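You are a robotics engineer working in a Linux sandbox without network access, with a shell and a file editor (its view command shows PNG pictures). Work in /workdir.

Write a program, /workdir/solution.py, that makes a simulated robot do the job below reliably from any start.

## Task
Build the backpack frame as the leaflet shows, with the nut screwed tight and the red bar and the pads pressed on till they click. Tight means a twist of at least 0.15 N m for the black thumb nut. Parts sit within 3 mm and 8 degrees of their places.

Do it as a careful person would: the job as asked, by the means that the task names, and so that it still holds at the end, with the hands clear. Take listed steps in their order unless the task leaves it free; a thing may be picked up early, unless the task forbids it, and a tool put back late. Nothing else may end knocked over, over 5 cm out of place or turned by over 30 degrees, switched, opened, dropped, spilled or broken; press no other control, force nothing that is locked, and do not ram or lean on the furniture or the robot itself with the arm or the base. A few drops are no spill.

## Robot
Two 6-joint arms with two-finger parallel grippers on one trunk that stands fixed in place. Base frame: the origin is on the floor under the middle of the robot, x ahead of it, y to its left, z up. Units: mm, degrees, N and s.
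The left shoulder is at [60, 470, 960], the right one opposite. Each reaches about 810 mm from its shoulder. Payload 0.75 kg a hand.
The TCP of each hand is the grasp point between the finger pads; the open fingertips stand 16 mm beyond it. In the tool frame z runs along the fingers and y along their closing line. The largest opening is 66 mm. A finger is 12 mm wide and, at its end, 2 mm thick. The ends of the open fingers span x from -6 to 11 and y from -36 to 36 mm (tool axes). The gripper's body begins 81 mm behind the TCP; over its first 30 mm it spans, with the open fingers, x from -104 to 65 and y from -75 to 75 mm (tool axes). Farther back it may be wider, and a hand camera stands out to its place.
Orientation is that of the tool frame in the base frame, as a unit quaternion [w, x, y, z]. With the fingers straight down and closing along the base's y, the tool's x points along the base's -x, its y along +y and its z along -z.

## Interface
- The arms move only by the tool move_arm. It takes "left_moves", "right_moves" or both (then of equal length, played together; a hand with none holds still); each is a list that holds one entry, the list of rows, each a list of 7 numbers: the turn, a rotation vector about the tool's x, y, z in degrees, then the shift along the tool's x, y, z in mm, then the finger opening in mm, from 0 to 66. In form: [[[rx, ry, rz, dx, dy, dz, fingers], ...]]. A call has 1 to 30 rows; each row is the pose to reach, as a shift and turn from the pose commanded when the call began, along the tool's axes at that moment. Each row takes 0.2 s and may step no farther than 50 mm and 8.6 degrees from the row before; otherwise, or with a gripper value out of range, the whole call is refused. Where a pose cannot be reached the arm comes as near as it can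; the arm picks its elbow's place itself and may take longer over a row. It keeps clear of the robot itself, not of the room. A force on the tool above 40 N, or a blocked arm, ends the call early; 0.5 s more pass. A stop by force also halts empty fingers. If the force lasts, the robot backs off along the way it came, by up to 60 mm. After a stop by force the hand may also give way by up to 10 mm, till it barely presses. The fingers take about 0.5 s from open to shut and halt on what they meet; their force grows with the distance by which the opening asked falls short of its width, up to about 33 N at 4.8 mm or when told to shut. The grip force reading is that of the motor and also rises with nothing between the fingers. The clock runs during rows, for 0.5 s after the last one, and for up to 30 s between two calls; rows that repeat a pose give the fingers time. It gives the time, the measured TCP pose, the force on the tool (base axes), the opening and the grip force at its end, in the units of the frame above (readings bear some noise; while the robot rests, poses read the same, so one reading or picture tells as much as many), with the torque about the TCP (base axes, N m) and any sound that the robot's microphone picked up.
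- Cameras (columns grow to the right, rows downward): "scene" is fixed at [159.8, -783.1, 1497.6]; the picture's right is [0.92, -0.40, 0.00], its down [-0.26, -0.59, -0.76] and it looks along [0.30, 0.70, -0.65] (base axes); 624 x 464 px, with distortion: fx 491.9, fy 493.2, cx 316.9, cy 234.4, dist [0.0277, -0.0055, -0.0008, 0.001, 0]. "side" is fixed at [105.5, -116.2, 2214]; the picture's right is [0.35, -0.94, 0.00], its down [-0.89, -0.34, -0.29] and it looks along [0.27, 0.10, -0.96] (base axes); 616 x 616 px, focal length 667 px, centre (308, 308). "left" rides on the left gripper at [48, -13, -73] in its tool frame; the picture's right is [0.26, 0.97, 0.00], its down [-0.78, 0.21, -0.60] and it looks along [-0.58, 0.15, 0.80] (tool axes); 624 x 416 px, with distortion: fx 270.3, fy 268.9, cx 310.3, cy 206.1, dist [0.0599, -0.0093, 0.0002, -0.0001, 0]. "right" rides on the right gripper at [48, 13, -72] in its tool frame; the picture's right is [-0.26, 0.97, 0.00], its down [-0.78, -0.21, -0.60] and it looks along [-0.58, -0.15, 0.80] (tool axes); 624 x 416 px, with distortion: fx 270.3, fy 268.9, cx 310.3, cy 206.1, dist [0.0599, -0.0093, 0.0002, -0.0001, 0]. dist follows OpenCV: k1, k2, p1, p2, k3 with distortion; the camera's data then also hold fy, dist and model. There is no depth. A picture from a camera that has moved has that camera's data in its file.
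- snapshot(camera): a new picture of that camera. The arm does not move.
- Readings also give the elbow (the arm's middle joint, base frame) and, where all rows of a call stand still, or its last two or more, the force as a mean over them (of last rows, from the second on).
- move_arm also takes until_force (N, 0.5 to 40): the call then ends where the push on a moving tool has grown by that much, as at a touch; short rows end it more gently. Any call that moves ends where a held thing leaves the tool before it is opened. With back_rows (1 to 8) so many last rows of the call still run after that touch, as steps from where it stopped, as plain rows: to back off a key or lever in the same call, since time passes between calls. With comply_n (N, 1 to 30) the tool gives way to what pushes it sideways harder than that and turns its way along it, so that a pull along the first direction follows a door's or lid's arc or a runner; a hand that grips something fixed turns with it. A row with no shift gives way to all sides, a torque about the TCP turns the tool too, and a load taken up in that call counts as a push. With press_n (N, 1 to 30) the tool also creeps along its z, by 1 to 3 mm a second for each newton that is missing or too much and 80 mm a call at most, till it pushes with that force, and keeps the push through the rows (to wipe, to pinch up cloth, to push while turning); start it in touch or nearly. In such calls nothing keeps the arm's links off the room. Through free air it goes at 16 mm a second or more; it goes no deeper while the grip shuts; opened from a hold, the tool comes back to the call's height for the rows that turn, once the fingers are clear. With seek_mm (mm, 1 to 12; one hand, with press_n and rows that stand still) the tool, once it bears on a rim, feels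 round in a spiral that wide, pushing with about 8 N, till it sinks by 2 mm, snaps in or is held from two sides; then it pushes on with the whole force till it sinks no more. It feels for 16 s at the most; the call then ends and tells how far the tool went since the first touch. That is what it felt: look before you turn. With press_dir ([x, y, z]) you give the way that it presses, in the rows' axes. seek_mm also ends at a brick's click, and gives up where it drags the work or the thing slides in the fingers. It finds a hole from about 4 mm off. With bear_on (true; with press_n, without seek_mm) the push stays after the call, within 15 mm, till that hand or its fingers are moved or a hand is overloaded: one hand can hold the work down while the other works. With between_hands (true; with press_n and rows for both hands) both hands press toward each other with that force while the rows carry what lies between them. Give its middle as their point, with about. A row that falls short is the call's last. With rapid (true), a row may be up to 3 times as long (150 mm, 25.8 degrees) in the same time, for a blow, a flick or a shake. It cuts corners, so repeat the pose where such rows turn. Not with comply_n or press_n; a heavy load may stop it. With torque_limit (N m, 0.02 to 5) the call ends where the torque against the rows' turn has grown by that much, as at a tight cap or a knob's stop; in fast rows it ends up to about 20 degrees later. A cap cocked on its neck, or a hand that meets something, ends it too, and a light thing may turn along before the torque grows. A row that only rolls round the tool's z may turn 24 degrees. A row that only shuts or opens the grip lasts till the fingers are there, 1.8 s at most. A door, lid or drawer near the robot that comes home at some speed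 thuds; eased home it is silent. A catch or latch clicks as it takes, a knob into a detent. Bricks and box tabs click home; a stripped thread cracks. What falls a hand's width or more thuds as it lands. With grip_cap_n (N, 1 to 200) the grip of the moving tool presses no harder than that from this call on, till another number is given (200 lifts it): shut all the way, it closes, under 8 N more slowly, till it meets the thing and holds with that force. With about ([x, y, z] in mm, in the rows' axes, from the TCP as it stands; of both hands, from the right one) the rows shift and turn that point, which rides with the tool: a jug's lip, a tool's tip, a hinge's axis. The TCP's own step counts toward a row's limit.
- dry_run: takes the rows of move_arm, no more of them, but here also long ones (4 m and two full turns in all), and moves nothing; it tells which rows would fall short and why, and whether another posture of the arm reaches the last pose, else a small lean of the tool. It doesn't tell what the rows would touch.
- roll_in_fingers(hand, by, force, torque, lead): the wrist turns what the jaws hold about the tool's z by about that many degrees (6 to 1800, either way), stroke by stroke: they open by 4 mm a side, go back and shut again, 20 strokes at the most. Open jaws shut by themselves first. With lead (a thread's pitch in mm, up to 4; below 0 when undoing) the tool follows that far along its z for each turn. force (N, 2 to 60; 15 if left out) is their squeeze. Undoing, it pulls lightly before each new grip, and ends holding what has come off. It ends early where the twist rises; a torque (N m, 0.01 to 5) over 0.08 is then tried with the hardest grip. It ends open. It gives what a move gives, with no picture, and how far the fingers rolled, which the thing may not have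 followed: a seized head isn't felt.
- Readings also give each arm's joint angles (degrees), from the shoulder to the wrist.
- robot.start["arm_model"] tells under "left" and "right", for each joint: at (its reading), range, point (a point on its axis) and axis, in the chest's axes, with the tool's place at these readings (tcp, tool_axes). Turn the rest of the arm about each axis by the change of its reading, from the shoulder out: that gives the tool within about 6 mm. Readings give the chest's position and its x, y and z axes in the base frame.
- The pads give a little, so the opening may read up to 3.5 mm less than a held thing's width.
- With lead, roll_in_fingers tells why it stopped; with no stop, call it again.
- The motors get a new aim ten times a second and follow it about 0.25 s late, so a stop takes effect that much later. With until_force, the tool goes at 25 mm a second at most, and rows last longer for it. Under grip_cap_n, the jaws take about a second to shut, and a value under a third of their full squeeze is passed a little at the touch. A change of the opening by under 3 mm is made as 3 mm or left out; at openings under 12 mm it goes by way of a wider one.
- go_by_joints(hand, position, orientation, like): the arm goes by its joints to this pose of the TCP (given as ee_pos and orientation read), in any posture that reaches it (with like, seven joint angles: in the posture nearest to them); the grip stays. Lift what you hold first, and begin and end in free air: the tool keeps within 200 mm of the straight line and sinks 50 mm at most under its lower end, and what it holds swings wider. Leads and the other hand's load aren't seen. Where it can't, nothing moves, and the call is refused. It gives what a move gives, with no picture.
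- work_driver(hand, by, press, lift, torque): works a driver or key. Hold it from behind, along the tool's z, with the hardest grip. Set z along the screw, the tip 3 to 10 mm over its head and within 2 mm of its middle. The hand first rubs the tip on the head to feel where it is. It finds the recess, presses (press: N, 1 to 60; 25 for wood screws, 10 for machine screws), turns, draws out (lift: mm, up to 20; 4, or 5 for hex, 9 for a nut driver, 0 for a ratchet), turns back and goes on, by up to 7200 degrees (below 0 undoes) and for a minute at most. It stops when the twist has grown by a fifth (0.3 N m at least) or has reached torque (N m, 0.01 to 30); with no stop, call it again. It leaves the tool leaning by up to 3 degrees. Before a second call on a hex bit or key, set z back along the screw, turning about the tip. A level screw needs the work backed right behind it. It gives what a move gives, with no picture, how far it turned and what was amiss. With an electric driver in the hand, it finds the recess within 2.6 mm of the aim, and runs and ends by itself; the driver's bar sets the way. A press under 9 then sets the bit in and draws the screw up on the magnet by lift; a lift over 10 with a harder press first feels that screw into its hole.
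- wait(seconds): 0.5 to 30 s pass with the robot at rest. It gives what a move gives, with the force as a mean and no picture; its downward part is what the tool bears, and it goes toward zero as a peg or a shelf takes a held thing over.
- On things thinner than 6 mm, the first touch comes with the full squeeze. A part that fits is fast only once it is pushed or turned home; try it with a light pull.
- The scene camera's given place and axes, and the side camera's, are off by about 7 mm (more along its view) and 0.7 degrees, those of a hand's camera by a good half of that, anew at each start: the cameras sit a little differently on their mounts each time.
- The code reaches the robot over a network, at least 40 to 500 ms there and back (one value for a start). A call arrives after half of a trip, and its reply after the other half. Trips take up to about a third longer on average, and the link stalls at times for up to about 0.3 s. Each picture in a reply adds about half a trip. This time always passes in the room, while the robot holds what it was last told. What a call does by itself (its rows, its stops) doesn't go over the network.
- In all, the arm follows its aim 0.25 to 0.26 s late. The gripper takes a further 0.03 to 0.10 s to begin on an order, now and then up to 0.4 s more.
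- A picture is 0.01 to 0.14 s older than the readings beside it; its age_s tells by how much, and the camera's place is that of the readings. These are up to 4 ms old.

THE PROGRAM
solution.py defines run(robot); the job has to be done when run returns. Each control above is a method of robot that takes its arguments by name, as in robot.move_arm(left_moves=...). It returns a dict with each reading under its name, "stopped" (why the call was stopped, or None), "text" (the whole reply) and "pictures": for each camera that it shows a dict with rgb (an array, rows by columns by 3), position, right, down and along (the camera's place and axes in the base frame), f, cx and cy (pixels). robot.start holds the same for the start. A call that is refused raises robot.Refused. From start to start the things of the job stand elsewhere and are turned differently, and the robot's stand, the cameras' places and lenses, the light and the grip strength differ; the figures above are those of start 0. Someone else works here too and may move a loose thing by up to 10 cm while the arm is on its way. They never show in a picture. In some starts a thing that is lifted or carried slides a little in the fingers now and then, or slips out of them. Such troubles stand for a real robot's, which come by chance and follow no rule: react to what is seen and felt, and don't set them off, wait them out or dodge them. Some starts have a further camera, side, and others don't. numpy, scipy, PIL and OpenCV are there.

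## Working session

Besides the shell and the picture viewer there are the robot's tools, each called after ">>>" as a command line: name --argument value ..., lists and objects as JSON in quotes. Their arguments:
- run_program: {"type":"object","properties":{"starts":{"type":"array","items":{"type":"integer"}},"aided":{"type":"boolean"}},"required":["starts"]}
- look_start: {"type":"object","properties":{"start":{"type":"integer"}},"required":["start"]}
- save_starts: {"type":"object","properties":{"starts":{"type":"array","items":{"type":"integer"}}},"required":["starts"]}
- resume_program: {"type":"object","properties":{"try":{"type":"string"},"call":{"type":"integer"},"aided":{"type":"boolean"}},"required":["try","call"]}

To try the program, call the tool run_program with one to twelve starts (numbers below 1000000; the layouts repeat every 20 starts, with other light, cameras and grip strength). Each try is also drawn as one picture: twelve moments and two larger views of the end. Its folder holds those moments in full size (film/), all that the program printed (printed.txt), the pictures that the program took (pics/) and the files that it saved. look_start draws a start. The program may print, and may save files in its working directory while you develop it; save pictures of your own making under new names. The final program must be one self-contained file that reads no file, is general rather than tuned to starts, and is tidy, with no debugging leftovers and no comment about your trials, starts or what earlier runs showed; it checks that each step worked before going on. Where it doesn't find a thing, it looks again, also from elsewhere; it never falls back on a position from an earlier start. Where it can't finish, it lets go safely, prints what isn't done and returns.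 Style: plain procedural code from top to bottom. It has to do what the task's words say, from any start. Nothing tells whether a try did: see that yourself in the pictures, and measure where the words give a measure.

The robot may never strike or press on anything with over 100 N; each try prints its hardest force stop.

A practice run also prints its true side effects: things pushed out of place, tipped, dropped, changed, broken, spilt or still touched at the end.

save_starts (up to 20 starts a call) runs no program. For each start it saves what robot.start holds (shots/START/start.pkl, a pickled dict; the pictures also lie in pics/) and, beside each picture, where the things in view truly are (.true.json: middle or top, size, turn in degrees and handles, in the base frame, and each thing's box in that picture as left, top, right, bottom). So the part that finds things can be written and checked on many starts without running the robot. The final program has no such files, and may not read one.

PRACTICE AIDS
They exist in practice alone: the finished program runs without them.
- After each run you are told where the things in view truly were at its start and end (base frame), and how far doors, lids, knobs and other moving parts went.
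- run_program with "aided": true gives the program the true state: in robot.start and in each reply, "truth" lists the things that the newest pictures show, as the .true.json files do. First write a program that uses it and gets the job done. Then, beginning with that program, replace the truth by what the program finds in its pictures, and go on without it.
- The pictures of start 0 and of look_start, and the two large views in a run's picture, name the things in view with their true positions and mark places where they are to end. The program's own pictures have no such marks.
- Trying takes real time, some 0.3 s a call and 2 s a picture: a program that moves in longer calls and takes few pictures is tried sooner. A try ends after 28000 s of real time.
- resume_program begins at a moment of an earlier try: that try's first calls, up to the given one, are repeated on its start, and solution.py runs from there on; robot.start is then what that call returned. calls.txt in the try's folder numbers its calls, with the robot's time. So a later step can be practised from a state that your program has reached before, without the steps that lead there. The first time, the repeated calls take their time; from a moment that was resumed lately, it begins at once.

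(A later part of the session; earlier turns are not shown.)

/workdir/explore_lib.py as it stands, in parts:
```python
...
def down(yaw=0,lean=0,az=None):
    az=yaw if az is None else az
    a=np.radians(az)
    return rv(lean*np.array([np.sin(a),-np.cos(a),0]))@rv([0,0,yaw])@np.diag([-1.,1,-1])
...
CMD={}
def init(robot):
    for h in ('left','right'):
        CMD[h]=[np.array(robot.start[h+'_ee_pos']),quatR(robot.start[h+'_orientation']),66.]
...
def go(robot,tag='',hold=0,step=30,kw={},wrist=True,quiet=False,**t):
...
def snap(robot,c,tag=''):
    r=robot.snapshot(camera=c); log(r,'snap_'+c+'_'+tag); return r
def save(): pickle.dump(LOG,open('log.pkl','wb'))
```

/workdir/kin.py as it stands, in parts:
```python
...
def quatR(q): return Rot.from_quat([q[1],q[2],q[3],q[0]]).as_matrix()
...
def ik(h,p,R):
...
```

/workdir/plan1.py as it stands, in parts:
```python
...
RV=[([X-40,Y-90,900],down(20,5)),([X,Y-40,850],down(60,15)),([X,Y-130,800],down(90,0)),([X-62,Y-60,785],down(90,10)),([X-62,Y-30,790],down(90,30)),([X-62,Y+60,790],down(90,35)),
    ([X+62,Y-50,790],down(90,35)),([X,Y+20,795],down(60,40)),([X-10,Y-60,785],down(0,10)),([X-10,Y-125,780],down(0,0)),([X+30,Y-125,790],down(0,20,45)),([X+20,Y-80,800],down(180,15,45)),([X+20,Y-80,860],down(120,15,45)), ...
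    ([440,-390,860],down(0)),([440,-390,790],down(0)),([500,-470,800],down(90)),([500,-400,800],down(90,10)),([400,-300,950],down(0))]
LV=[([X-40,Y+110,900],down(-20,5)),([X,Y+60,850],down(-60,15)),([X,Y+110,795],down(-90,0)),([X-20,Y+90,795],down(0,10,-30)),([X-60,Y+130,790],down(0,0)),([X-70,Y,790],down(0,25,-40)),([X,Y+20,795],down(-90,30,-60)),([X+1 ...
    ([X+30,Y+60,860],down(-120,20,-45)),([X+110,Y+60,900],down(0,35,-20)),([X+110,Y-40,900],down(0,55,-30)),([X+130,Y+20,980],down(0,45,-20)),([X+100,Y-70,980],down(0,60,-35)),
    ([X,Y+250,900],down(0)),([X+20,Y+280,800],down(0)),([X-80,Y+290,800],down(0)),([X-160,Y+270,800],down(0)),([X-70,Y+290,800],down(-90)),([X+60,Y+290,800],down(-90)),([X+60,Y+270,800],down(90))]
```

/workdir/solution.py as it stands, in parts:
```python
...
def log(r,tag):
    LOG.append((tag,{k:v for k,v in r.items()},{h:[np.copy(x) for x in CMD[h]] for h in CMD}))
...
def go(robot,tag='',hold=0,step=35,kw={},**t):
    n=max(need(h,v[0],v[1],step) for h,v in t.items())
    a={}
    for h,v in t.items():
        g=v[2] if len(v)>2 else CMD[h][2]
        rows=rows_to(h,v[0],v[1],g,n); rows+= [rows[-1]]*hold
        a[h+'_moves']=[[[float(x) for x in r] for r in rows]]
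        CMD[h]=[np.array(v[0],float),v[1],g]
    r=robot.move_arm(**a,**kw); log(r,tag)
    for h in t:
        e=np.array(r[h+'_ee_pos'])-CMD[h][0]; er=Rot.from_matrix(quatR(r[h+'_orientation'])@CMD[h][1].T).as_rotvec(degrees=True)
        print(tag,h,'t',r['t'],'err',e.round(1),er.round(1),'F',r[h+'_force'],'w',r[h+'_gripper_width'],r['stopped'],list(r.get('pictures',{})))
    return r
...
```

```bash
cd /workdir; cat explore_lib.py plan1.py > solution.py; cat >> solution.py <<'E'
def run(robot):
    init(robot)
    go(robot,'park',left=([400,400,950],down(0)))
    for i,(p,R) in enumerate(RV):
        if i in(11,12,14): go(robot,'up',right=(CMD['right'][0]+[-20,-20,70],CMD['right'][1]),quiet=True)
        go(robot,f'R{i}',right=(p,R)); snap(robot,'right',str(i))
    for i,(p,R) in enumerate(LV):
        if i in(7,8): go(robot,'up',left=(CMD['left'][0]+[-20,20,60],CMD['left'][1]),quiet=True)
        go(robot,f'L{i}',left=(p,R)); snap(robot,'left',str(i))
    go(robot,'over',left=([X,Y+88,830],down(0)))
    r=go(robot,'down',left=([X,Y+88,762],down(0)),step=10); snap(robot,'left')
    r=go(robot,'grip',left=([X,Y+88,762],down(0),0),hold=3); snap(robot,'left')
    r=go(robot,'lift',left=([X,Y+88,790],down(0),0),step=5); r=snap(robot,'left'); print([t for t in r['truth'] if 'sheet' in t['name']])
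    r=go(robot,'lower',left=([X,Y+88,762],down(0),0),step=5)
    r=go(robot,'pull',left=([X-25,Y+88,762],down(0),0),step=5); r=snap(robot,'left'); print([t for t in r['truth'] if 'sheet' in t['name']])
    r=go(robot,'back',left=([X,Y+88,762],down(0),0),step=5)
    r=go(robot,'open',left=([X,Y+88,762],down(0),66),hold=3)
    go(robot,'over',left=([X,Y+88,830],down(0)))
    save()
E
```

```text
(no output)
```

>>> run_program --starts '[10]' --aided true

```text
start 10: the program ran to its end; ended at 134 s after 97 calls; force stops 0; side effects: none; picture: runs/004_start10/film.png
truly, at the start (base frame, mm): frame stay middle [501.0, -360.0, 761.0], turned 103.0 degrees; frame stay middle [514.0, -419.0, 761.0], turned 103.0 degrees; teal hip plate middle [530.0, 350.0, 758.0], turned -90.0 degrees; red top bar middle [547.0, 244.0, 756.0], turned 95.0 degrees; black thumb nut middle [413.0, 286.0, 754.0], turned -169.0 degrees; shoulder pad middle [398.0, 353.0, 757.0], turned -90.0 degrees; shoulder pad middle [306.0, 343.0, 755.0], turned 174.0 degrees; lumbar pad middle [330.0, 254.0, 759.0], turned 74.0 degrees; pad board middle [470.0, 305.0, 748.0], turned -90.0 degrees; backpack frame sheet middle [470.0, 30.0, 755.0], turned -90.0 degrees
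truly, at the end (base frame, mm): frame stay middle [501.0, -360.0, 761.0], turned 103.0 degrees; frame stay middle [514.0, -419.0, 761.0], turned 103.0 degrees; teal hip plate middle [530.0, 350.0, 758.0], turned -90.0 degrees; red top bar middle [547.0, 244.0, 756.0], turned 95.0 degrees; black thumb nut middle [413.0, 286.0, 754.0], turned -169.0 degrees; shoulder pad middle [398.0, 353.0, 757.0], turned -90.0 degrees; shoulder pad middle [306.0, 343.0, 755.0], turned 174.0 degrees; lumbar pad middle [330.0, 254.0, 759.0], turned 74.0 degrees; backpack frame sheet middle [460.0, 33.0, 755.0], turned -89.0 degrees; pad board middle [470.0, 305.0, 748.0], turned -90.0 degrees; stay board middle [508.0, -391.0, 750.0], turned -77.0 degrees; leaflet middle [804.0, -35.0, 873.0], turned -97.0 degrees; lining middle [826.0, 337.0, 759.0], its own corners [[797.0, 398.0, 741.0], [723.0, 276.0, 752.0], [910.0, 333.0, 741.0], [832.0, 456.0, 741.0]], 30% lying open
.4 err [ 1.1  0.5 -8.2] [0.5 0.3 0.1] F [6.8, -6.4, -4.3] w 66.0 None []
L5 left t 70.3 err [-1.5  3.1 -2.2] [0.7 0.5 0.1] F [-4.6, 6.3, 2.4] w 66.0 None []
L6 left t 74.1 err [-1.1  0.9 -0.8] [ 0.6 -0.1 -0.1] F [-7.3, 6.3, 2.2] w 66.0 None []
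L7 left t 79.0 err [-1.6  0.4  0.2] [0.3 0.3 0.1] F [-7.7, 7.5, 0.6] w 66.0 None []
L8 left t 83.0 err [-1.5  3.  -1.7] [ 0.6  0.4 -0.3] F [-7.7, 6.5, 0.5] w 66.0 None []
L9 left t 87.8 err [-1.5 -0.2 -2.3] [ 0.4  0.4 -0.2] F [-8.2, 7.2, 1.0] w 66.0 None []
L10 left t 89.7 err [-0.3  2.  -4. ] [0.7 0.8 0.2] F [-7.1, 8.2, 2.4] w 66.0 None []
L11 left t 91.4 err [ -0.3   1.9 -25.8] [ 1.6  1.9 -0. ] F [0.1, -0.5, -4.5] w 66.0 None []
L12 left t 93.2 err [-0.4 -0.8 -0.6] [ 0.2  0.4 -0.2] F [4.1, -3.7, 2.8] w 66.0 None []
L13 left t 96.6 err [ 1.6 -2.  -7.5] [0.1 0.7 0.1] F [8.7, -4.2, -2.1] w 66.0 None []
L14 left t 98.4 err [ 1.5 -1.2  6.7] [-0.3 -0.3  0. ] F [1.9, -1.3, 2.4] w 66.0 None []
L15 left t 100.2 err [ 0.3 -1.4 -4.4] [ 0.1  0.7 -0.2] F [6.0, -3.1, -3.9] w 66.0 None []
L16 left t 101.8 err [ 2.  -0.7 -1.9] [ 0.2  0.5 -0.1] F [5.7, -3.3, -4.0] w 66.0 None []
L17 left t 105.6 err [-1.9 -0.7  1.3] [-0.   0.2 -0. ] F [-6.4, 3.0, 1.4] w 66.0 None []
L18 left t 107.6 err [-0.9  1.6  0.9] [ 0.1  0.2 -0. ] F [-9.0, 3.0, 0.8] w 66.0 None []
L19 left t 114.2 err [-0.2  0.5  1.1] [-0.2  0.3 -0.4] F [-4.3, 1.7, 1.3] w 66.0 None []
over left t 117.9 err [-0.2  2.9 -0.4] [0.3 0.1 0.2] F [-9.0, 7.8, 1.0] w 66.0 None []
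down left t 120.0 err [ 3.  -0.7  5.5] [-0.2 -0.3  0.1] F [1.9, -0.7, 1.6] w 66.0 None []
grip left t 122.0 err [ 2.5 -0.4  3.5] [ 0.  -0.2  0.1] F [-0.3, 0.8, 4.9] w 31.3 None []
lift left t 124.2 err [ -4.6   5.2 -20.5] [1.8 1.6 0.1] F [5.6, -5.3, -6.6] w 31.3 None []
[{'name': 'backpack frame sheet', 'centre': [457.0, 40.0, 759.0], 'size': [300.0, 180.0, 31.0], 'yaw': -89.0, 'tilt': 1, 'foot_top_z': [742.0, 777.0]}]
lower left t 126.3 err [0.8 0.6 3.5] [0.5 0.  0.1] F [-2.8, 3.1, 4.7] w 31.3 None []
pull left t 128.0 err [11.8  3.7  2.9] [ 0.  -0.7  0.7] F [11.9, -7.5, 5.0] w 31.3 None []
[{'name': 'backpack frame sheet', 'centre': [450.0, 39.0, 755.0], 'size': [300.0, 180.0, 31.0], 'yaw': -88.0, 'tilt': 0, 'foot_top_z': [740.0, 771.0]}]
back left t 130.0 err [-2.7 -2.4  2.9] [ 0.5  0.  -0.3] F [-9.9, 8.2, 6.8] w 31.3 None []
open left t 132.6 err [-1.8 -2.9  2.9] [ 0.2 -0.2 -0.3] F [3.2, -2.9, 0.0] w 66.0 None []
over left t 133.8 err [ -4.5   2.3 -17.1] [ 1.4  1.4 -0.1] F [-0.3, 0.3, -5.0] w 66.0 None []
```

```bash
cd /workdir; cat > ll.py <<'E'
import pickle,sys,cv2,numpy as np
def load(run): return pickle.load(open(f'runs/{run}/log.pkl','rb'))
def pics(run):
    out={}; last=None
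    for tag,r,c in load(run):
        if 'snap' in tag:
            cam=tag.split('_')[1]
            k=tag[5:]
            while k in out: k+='+'
            out[k]=dict(r['pictures'][cam],read=last,cam=cam,truth=r.get('truth'))
        else: last=r
    return out
def show(ims,out='v/a.png',cols=2,scale=1.0,labels=None):
    ims=[cv2.resize(i,None,fx=scale,fy=scale,interpolation=cv2.INTER_AREA if scale<1 else cv2.INTER_CUBIC) for i in ims]
    h=max(i.shape[0] for i in ims); w=max(i.shape[1] for i in ims); rows=(len(ims)+cols-1)//cols
    M=np.zeros((rows*h,cols*w,3),np.uint8)
    for k,i in enumerate(ims):
        i=np.ascontiguousarray(i)
        if labels: cv2.putText(i,str(labels[k]),(3,14),0,0.5,(255,255,0),1)
        M[k//cols*h:k//cols*h+i.shape[0],k%cols*w:k%cols*w+i.shape[1]]=i
    cv2.imwrite(out,M[...,::-1])
E
head -32 runs/004_start10/printed.txt; python3 -c "
from ll import *
P=pics('004_start10')
k=['left_9','left_10','left_11','left_12']
show([P[i]['rgb'][::-1,::-1] for i in k],scale=1.4,labels=k)
k=['right_3','right_4','right_5','right_7','right_8','right_9','left_2','left_3','left_7']
show([(255*(P[i]['rgb']/255.)**0.6).astype(np.uint8) for i in k],'v/b.png',3,labels=k)
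"
```

```text
park left t 1.6 err [ 1.7 -3.5  5.3] [ 0.  -0.3  0.1] F [0.6, -1.0, 4.2] w 66.0 None []
R0 right t 3.7 err [-0.8 -1.4  1.4] [-0.1  0.7 -0. ] F [-5.8, -8.7, -0.2] w 66.0 None []
R1 right t 6.1 err [-3.1  1.3  1.4] [-0.2  0.3 -0.1] F [-7.8, -8.9, 0.3] w 66.0 None []
R2 right t 8.3 err [-1.7  4.   0. ] [ 0.6  0.4 -0.1] F [4.2, 3.9, -0.6] w 66.0 None []
R3 right t 10.1 err [ -1.6  -0.2 -11.2] [-1.1  1.1  0.3] F [8.2, 8.6, -2.5] w 66.0 None []
R4 right t 11.8 err [ -3.5  -0.  -12.7] [-1.1  0.8  0.3] F [7.0, 6.6, -5.2] w 66.0 None []
R5 right t 13.4 err [-2.4  0.4  1.7] [0.1 0.3 0.1] F [-6.9, -8.4, 1.7] w 66.0 None []
R6 right t 15.6 err [-0.4 -0.3  1.1] [ 0.1  0.4 -0.2] F [-10.8, -6.9, 3.4] w 66.0 None []
R7 right t 17.6 err [ -4.6   1.  -17.6] [-0.8  1.6  0.2] F [8.1, 8.6, -5.7] w 66.0 None []
R8 right t 20.8 err [ 0.3 -0.6  2. ] [ 0.3 -0.1  0. ] F [-8.0, -9.6, 2.1] w 66.0 None []
R9 right t 22.4 err [  0.3  -1.2 -11.9] [-0.5  0.9 -0.3] F [9.7, 8.4, -4.4] w 66.0 None []
R10 right t 24.1 err [ -3.4  -0.9 -12.8] [-1.   1.5  0.2] F [9.2, 6.8, -3.8] w 66.0 None []
R11 right t 32.0 err [-0.1 -0.5  1.3] [ 0.4  0.3 -0.5] F [-7.5, -7.2, 0.8] w 66.0 None []
R12 right t 36.4 err [-1.2 -0.8  1.3] [0.1 0.3 0.1] F [-6.7, -7.8, 0.1] w 66.0 None []
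R13 right t 41.2 err [-0.9  1.8 -7.3] [-0.2  0.8  0.2] F [6.0, 5.3, -2.3] w 66.0 None []
R14 right t 45.1 err [-0.1  2.4  1.7] [ 0.8  0.1 -0.1] F [-0.2, 0.0, 2.7] w 66.0 None []
R15 right t 46.7 err [0.1 2.7 2.2] [ 0.9  0.  -0.1] F [1.0, 0.7, 2.9] w 66.0 None []
R16 right t 50.5 err [-2.4  4.6 -1.6] [ 0.9  0.2 -0.4] F [-6.2, -0.2, 1.2] w 66.0 None []
R17 right t 52.1 err [-3.1  2.   0.6] [0.8 0.2 0. ] F [-6.3, -0.8, 2.0] w 66.0 None []
R18 right t 55.9 err [-0.7 -0.2 -8. ] [0.3 1.3 0. ] F [1.5, 1.3, -4.3] w 66.0 None []
L0 left t 58.6 err [-3.1  1.9 -0.1] [ 0.2  0.3 -0.1] F [-7.6, 7.1, -1.1] w 66.0 None []
L1 left t 61.0 err [-1.5  2.  -0.8] [0.6 0.2 0.2] F [-8.5, 6.2, 1.3] w 66.0 None []
L2 left t 63.2 err [-0.9  0.3  0. ] [0.2 0.1 0.2] F [-9.9, 6.8, 0.4] w 66.0 None []
L3 left t 67.0 err [ -0.5   3.1 -11.3] [1.  1.2 0. ] F [8.1, -6.9, -4.2] w 66.0 None []
L4 left t 68.4 err [ 1.1  0.5 -8.2] [0.5 0.3 0.1] F [6.8, -6.4, -4.3] w 66.0 None []
L5 left t 70.3 err [-1.5  3.1 -2.2] [0.7 0.5 0.1] F [-4.6, 6.3, 2.4] w 66.0 None []
L6 left t 74.1 err [-1.1  0.9 -0.8] [ 0.6 -0.1 -0.1] F [-7.3, 6.3, 2.2] w 66.0 None []
L7 left t 79.0 err [-1.6  0.4  0.2] [0.3 0.3 0.1] F [-7.7, 7.5, 0.6] w 66.0 None []
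L8 left t 83.0 err [-1.5  3.  -1.7] [ 0.6  0.4 -0.3] F [-7.7, 6.5, 0.5] w 66.0 None []
L9 left t 87.8 err [-1.5 -0.2 -2.3] [ 0.4  0.4 -0.2] F [-8.2, 7.2, 1.0] w 66.0 None []
L10 left t 89.7 err [-0.3  2.  -4. ] [0.7 0.8 0.2] F [-7.1, 8.2, 2.4] w 66.0 None []
L11 left t 91.4 err [ -0.3   1.9 -25.8] [ 1.6  1.9 -0. ] F [0.1, -0.5, -4.5] w 66.0 None []
```

View /workdir/v/a.png

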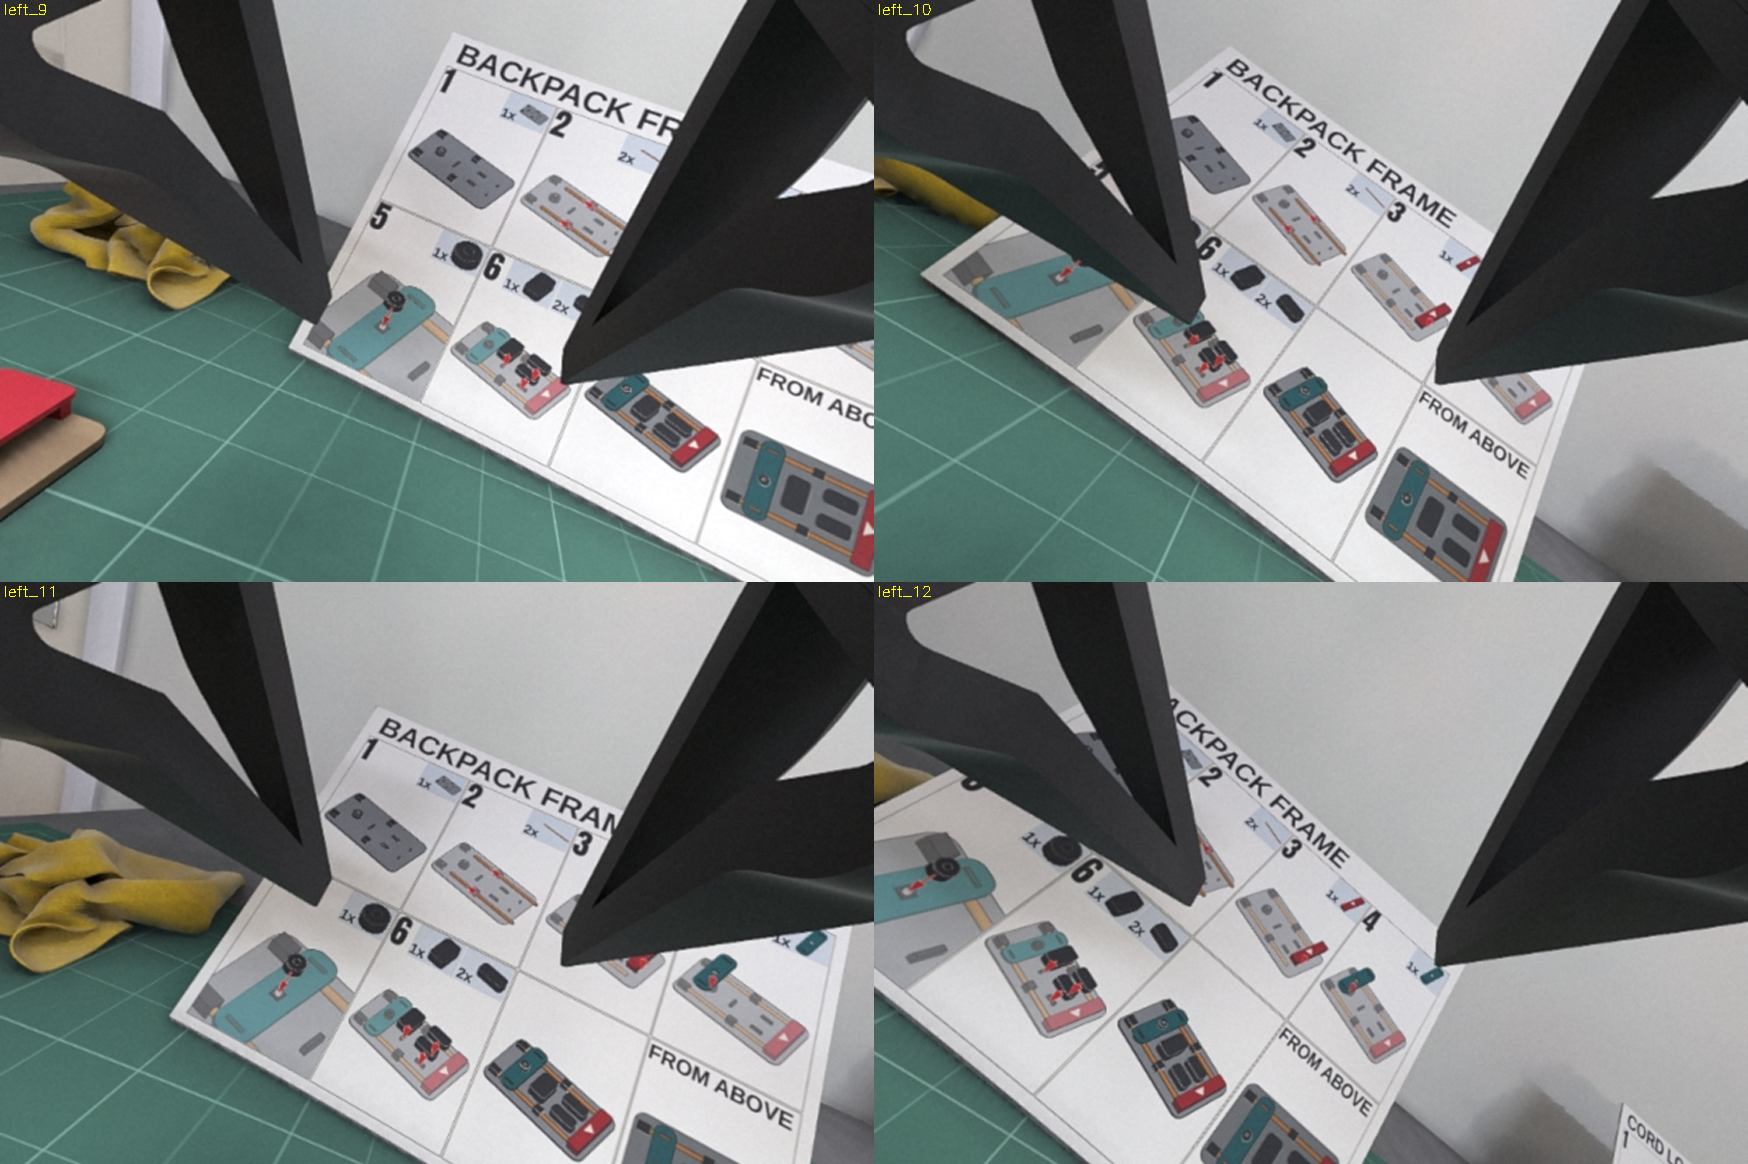

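View /workdir/v/b.png

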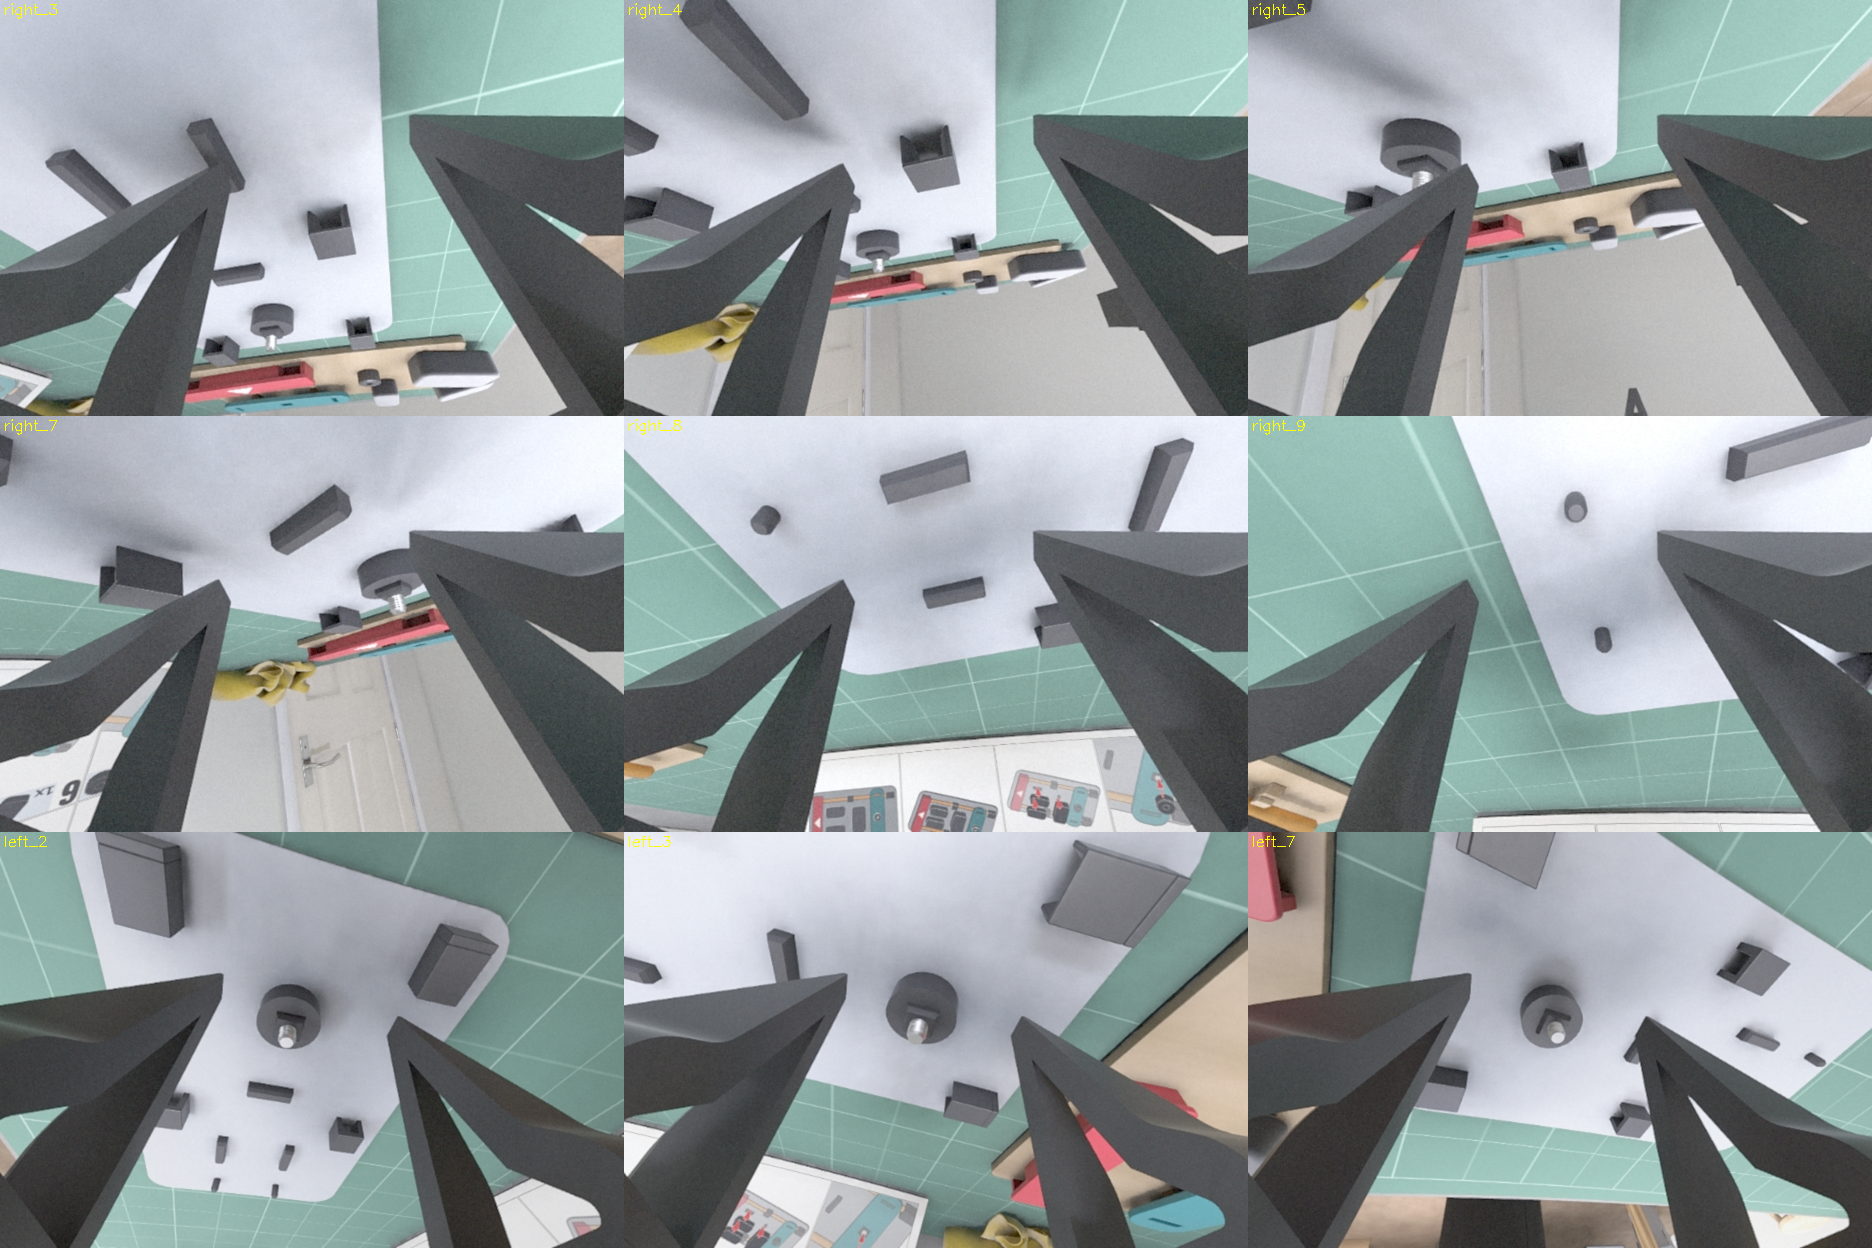

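```bash
cd /workdir; python3 -c "
from ll import *
P=pics('004_start10')
k=['right_14','right_15','right_17','left_13','left_14','left_15','left_16','left_18','left_19']
show([(255*(P[i]['rgb']/255.)**0.7).astype(np.uint8) for i in k],'v/b.png',3,labels=k)
"
```

```text
(no output)
```

View /workdir/v/b.png

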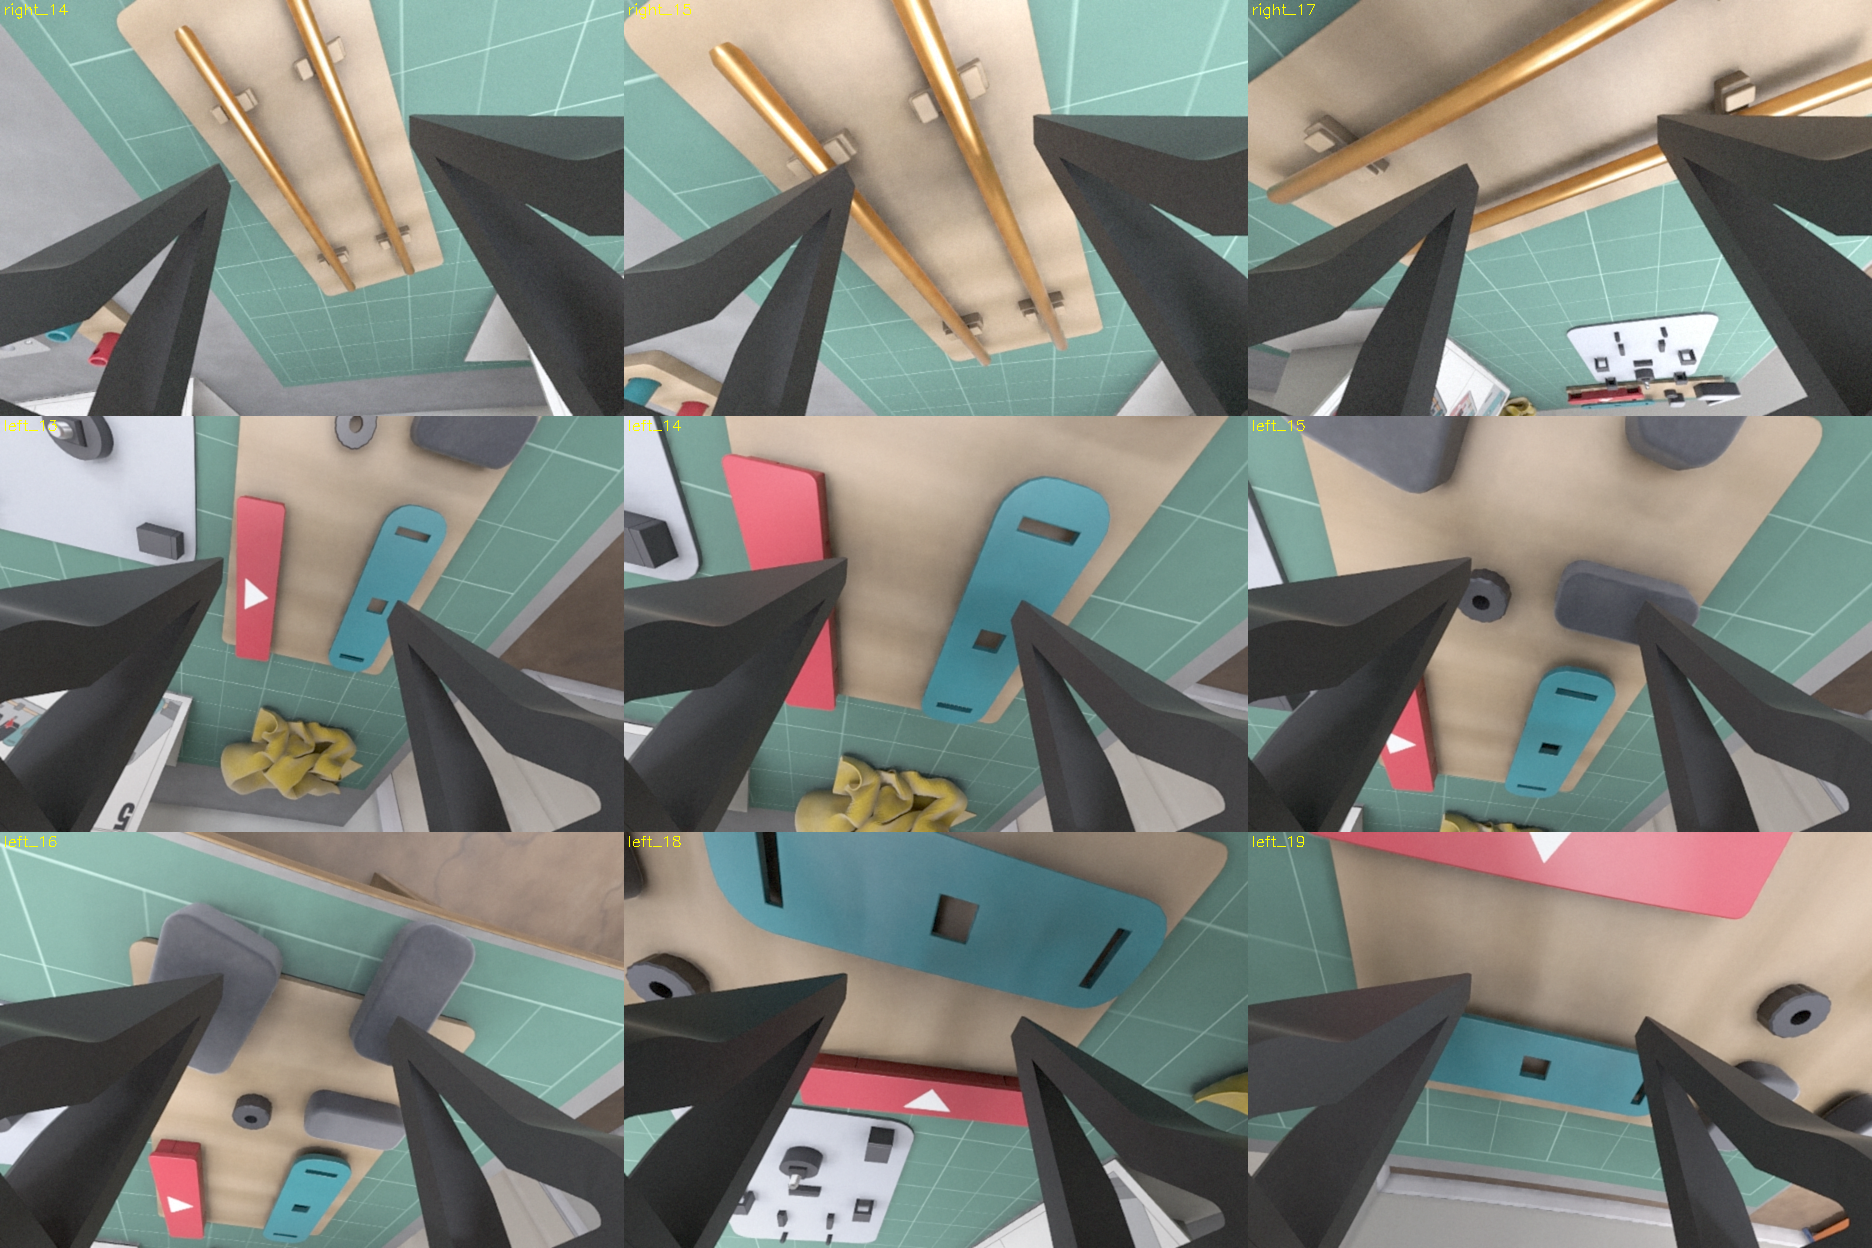

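```bash
cd /workdir; python3 -c "
from ll import *
P=pics('004_start10'); Q=pics('003_start0')
print(list(P)[-6:],list(Q)[-4:])
def g(im):
    im=(255*(im/255.)**0.55).astype(np.uint8).copy()
    for x in range(0,624,50): cv2.line(im,(x,0),(x,6),(255,0,0),1); cv2.line(im,(x,409),(x,415),(255,0,0),1)
    for y in range(0,416,50): cv2.line(im,(0,y),(6,y),(255,0,0),1); cv2.line(im,(617,y),(623,y),(255,0,0),1)
    return im
show([g(P['left_11']['rgb']),g(P['left_+']['rgb']),g(Q[list(Q)[-1]]['rgb']),g(Q[list(Q)[-2]]['rgb'])],'v/b.png',2,1.5)
"
```

```text
['left_18', 'left_19', 'left_', 'left_+', 'left_++', 'left_+++'] ['left_+++', 'right_+++++++++++', 'right_++++++++++++', 'left_++++']
```

View /workdir/v/b.png

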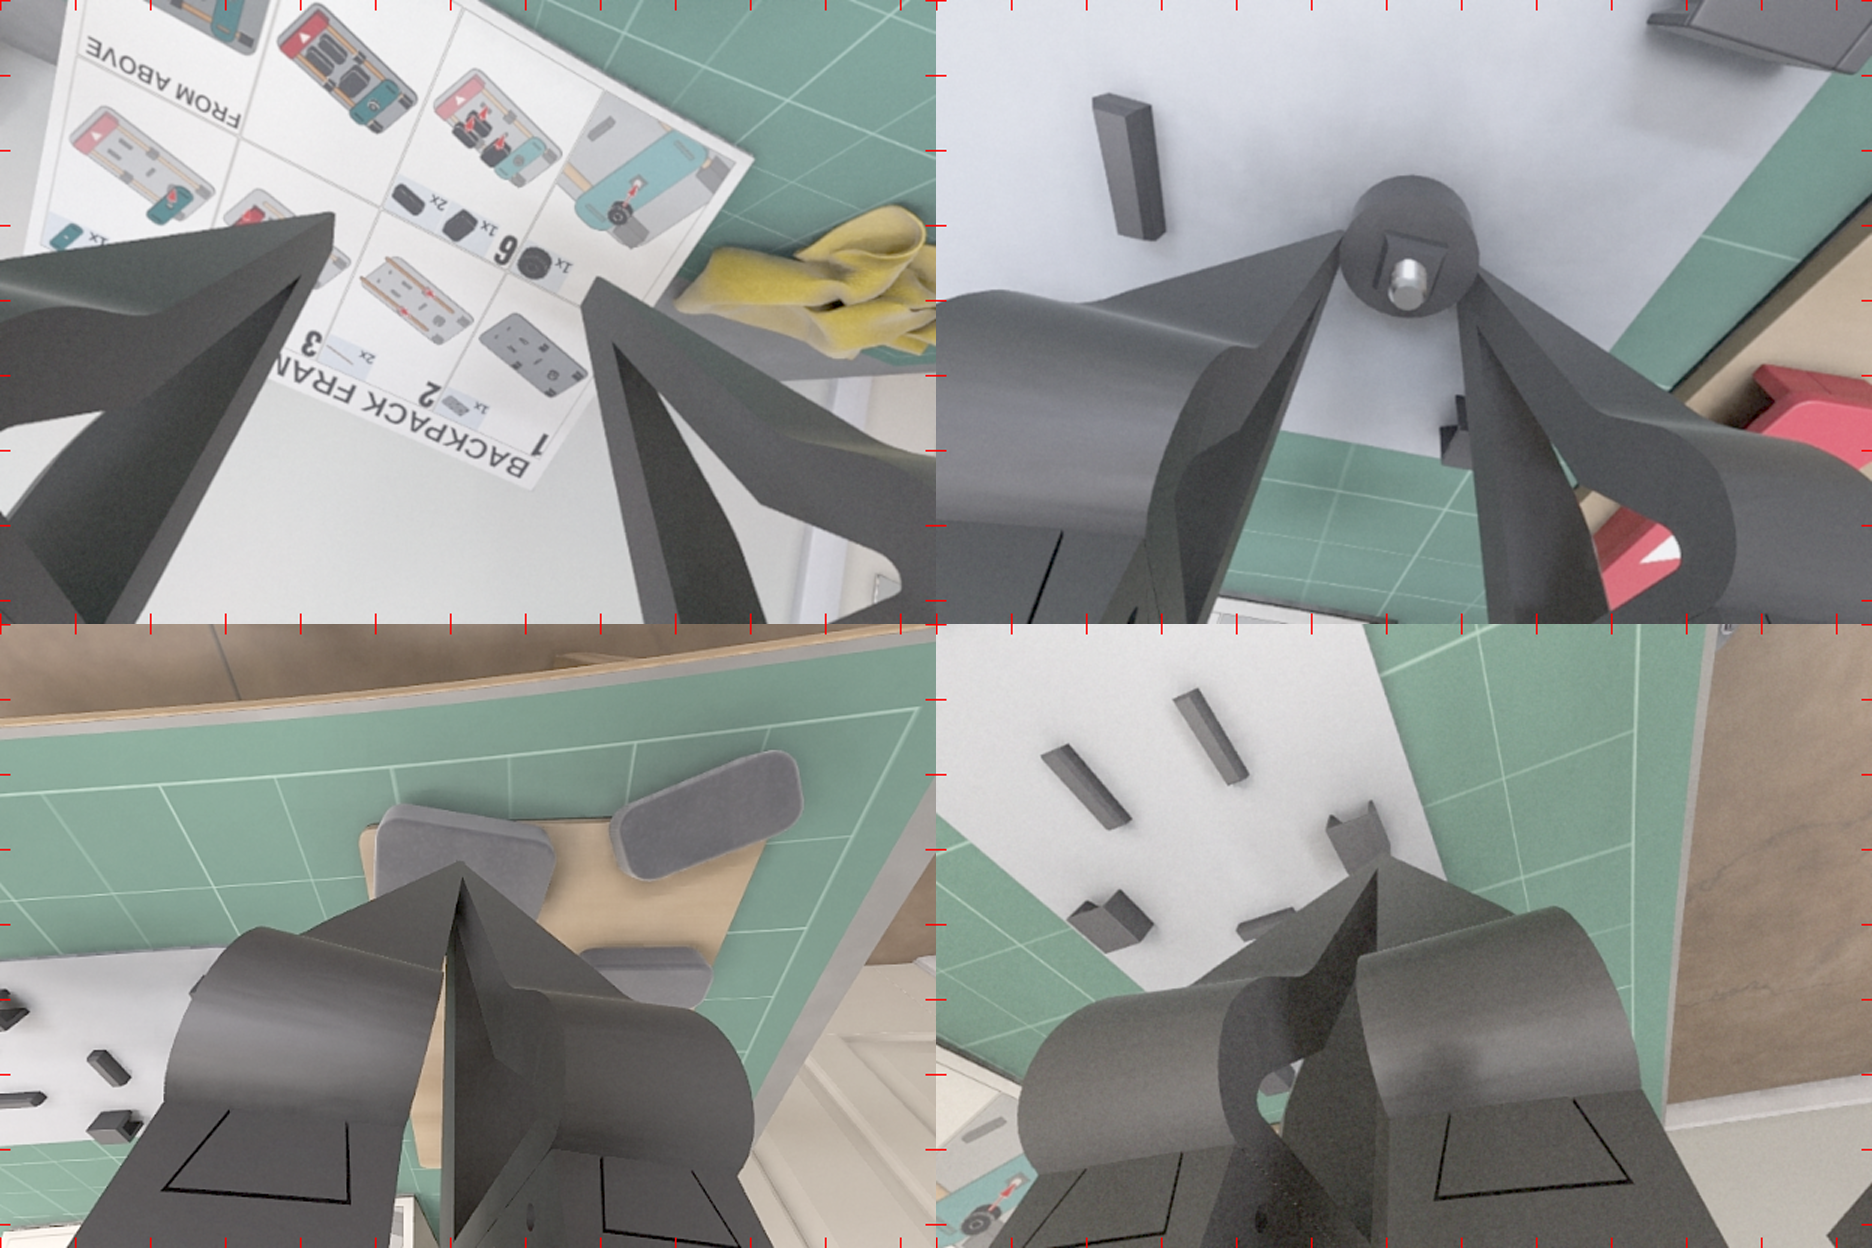

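```bash
cd /workdir; python3 - <<'E'
from ll import *
from kin import *
np.set_printoptions(suppress=True,linewidth=170,precision=2,floatmode='fixed')
L=load('004_start10')
for h in('right','left'):
    prev=None
    for tag,r,c in L:
        if 'snap' in tag: continue
        qc=ik(h,c[h][0],c[h][1]); qr=ik(h,r[h+'_ee_pos'],quatR(r[h+'_orientation']))
        if prev is not None and np.abs(qc-prev[0]).max()>0.01 and (tag[0] in'RL'):
            d=qc-prev[1]
            print(f'{tag:4}',qc[:3].round(0),' '.join(f"{d[i]:6.1f}|{qr[i]-qc[i]:5.2f}" for i in range(6)))
        prev=(qc,qr)
E
```

```text
R0   [49.00 41.00 59.00]  -12.8|-0.21   18.5|-0.02   -3.6|-0.27   -2.5| 0.50  -20.0| 0.78  -32.1|-0.27
R1   [47.00 51.00 50.00]   -1.4| 0.30   10.5|-0.10   -8.5|-0.14    5.6|-0.03  -12.8| 0.55  -43.0| 0.42
R2   [42.00 51.00 59.00]   -5.5| 0.18   -0.2| 0.27    9.4|-0.53   -3.6| 0.74    5.2| 0.18  -34.4| 0.01
R3   [49.00 49.00 67.00]    7.1| 0.05   -2.5| 1.93    8.8|-1.59    7.1| 0.09  -13.5| 1.22    3.4|-0.10
R4   [47.00 46.00 77.00]   -2.6| 0.29   -4.8| 1.60   11.5|-0.76   25.1|-0.52  -18.9| 0.41  -21.3| 0.52
R5   [52.00 58.00 54.00]    4.9| 0.12   11.1|-0.33  -23.1| 0.36   -1.6| 0.30    4.1| 0.14    9.4|-0.03
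R6   [35.00 62.00 46.00]  -16.7|-0.06    4.3|-0.10   -8.3| 0.02    3.4| 0.15   11.8| 0.28  -14.4| 0.31
R7   [50.00 52.00 67.00]   14.4| 0.16   -9.9| 2.09   21.5|-1.15  -17.0| 1.14  -33.7| 0.81   45.7|-0.56
R8   [50.00 57.00 50.00]    0.4|-0.11    3.1|-0.57  -16.3| 0.76  -27.3| 0.14   43.9|-0.53   78.2|-0.11
R9   [43.00 52.00 62.00]   -7.0|-0.22   -5.2| 1.81   11.1|-1.14    8.2| 0.32    0.6| 0.31   -9.9|-0.00
R10  [40.00 44.00 77.00]   -3.1| 0.09   -9.2| 1.64   16.2|-0.87    2.5| 0.19  -27.9| 1.02   -5.2|-0.14
R11  [44.00 51.00 61.00]    4.6|-0.15   16.7|-0.24  -21.7| 0.21   -3.3| 0.46    9.0|-0.01 -173.1| 0.21
R12  [44.00 46.00 58.00]    0.2|-0.09    5.5|-0.36  -10.4| 0.41   -0.4| 0.38    4.2| 0.05   60.0|-0.32
R13  [41.00 28.00 89.00]   -3.6| 0.09  -17.8| 1.18   31.1|-0.48   -0.6| 0.39    1.6| 0.05  116.7|-0.32
R14  [ 12.00  16.00 108.00]  -28.3|-0.07   -2.7|-0.15   17.8|-0.16   -0.5| 0.98  -15.6| 0.26  -28.2|-0.51
R15  [ 12.00  25.00 111.00]    0.1|-0.08    8.8|-0.30    3.0|-0.04   -1.0| 1.29  -11.7| 0.16    0.5|-0.89
R16  [ 0.00 31.00 98.00]  -11.8| 0.19    6.2|-0.04  -13.6| 0.47   -1.3| 1.14    7.6|-0.19 -101.0|-0.12
R17  [ 5.00 31.00 97.00]    4.4|-0.07    0.6|-0.35   -0.8| 0.63   11.7| 1.05   -0.2| 0.03   -3.4|-0.75
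R18  [ 27.00   7.00 102.00]   22.1|-0.44  -23.8| 0.99    4.2| 0.29  -13.9| 0.92   19.4|-0.30  120.8|-0.75
L0   [-43.00  28.00  80.00]  -30.5|-0.07   26.7|-0.42  -28.9| 0.71    2.2|-0.03   -2.8| 0.09  -11.1|-0.01
L1   [-41.00  38.00  74.00]    1.5|-0.10   10.3|-0.10   -6.7| 0.23   -8.0| 0.56  -13.5| 0.39   45.1|-0.54
L2   [-39.00  46.00  70.00]    2.4|-0.09    7.6|-0.03   -4.3| 0.05    5.4| 0.15   10.3| 0.19   29.8|-0.32
L3   [-43.00  40.00  83.00]   -3.8| 0.26   -6.2| 1.60   12.7|-0.75    2.8|-0.20  -16.4| 0.69  -95.4| 0.38
L4   [-42.00  36.00  90.00]    1.0| 0.09   -5.0| 1.31    7.8|-0.60   -2.8| 0.14    5.4|-0.15    2.6|-0.11
L5   [-54.00  39.00  88.00]  -13.0| 0.04    1.8| 0.02   -1.0| 0.22   12.6|-0.16  -25.0| 0.61  -22.7| 0.21
L6   [-43.00  42.00  83.00]   11.6|-0.17    3.0|-0.06   -5.5| 0.12  -31.6| 1.16   -2.2| 0.14  126.2|-0.84
L7   [-39.00  42.00  78.00]    4.3|-0.11    9.1|-0.07  -12.2| 0.04   15.1| 0.13   20.1| 0.42   72.4|-0.32
L8   [-40.00  39.00  73.00]   -2.0| 0.13    5.4|-0.11  -10.5| 0.39   -0.9| 0.03   -6.1| 0.39  -51.4| 0.47
L9   [-40.00  42.00  63.00]    0.6|-0.10    3.6| 0.19  -10.0|-0.10   18.6|-0.15   -6.6| 0.44 -129.9| 0.28
L10  [-46.00  49.00  60.00]   -6.8| 0.09    6.6| 0.23   -3.0|-0.23   22.6|-1.59  -21.3| 0.86  -28.3| 1.53
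L11  [-42.00  44.00  48.00]    4.0| 0.16   -5.1| 1.87  -11.4| 0.38  -15.8|-0.36   24.4| 0.18   23.6| 0.37
L12  [-48.00  45.00  54.00]   -5.9| 0.00   -0.6| 0.23    5.1|-0.57    7.5|-1.35  -23.0| 0.57  -17.3| 1.31
L13  [-25.00  23.00  89.00]   23.3|-0.06  -22.3| 1.37   35.2|-0.69  -27.5|-0.20   43.4|-0.01   42.2|-0.10
L14  [-20.00  34.00  92.00]    4.5| 0.01    9.0|-0.69    4.4|-0.26    0.2|-0.25  -14.1| 0.52    4.6| 0.16
L15  [-24.00  20.00 117.00]   -4.0|-0.08  -12.8| 1.05   25.2|-0.65    0.2|-0.26  -11.9| 0.27   -4.2| 0.34
L16  [-34.00  12.00 131.00]   -9.7| 0.15   -8.9| 0.82   14.2|-0.78    0.3|-0.11   -6.0| 0.47  -10.1| 0.35
L17  [-24.00  21.00 115.00]   10.3|-0.18    8.2|-0.31  -15.0| 0.19    0.1|-0.10    6.3| 0.26  100.1|-0.11
L18  [-18.00  39.00  82.00]    6.3| 0.14   18.2|-0.17  -33.6| 0.12    0.1| 0.00   15.2| 0.30    6.2| 0.14
L19  [-20.00  40.00  80.00]   -2.3| 0.15    1.3|-0.02   -2.3|-0.20   -0.0|-0.30    0.7| 0.47 -182.3| 0.70
```

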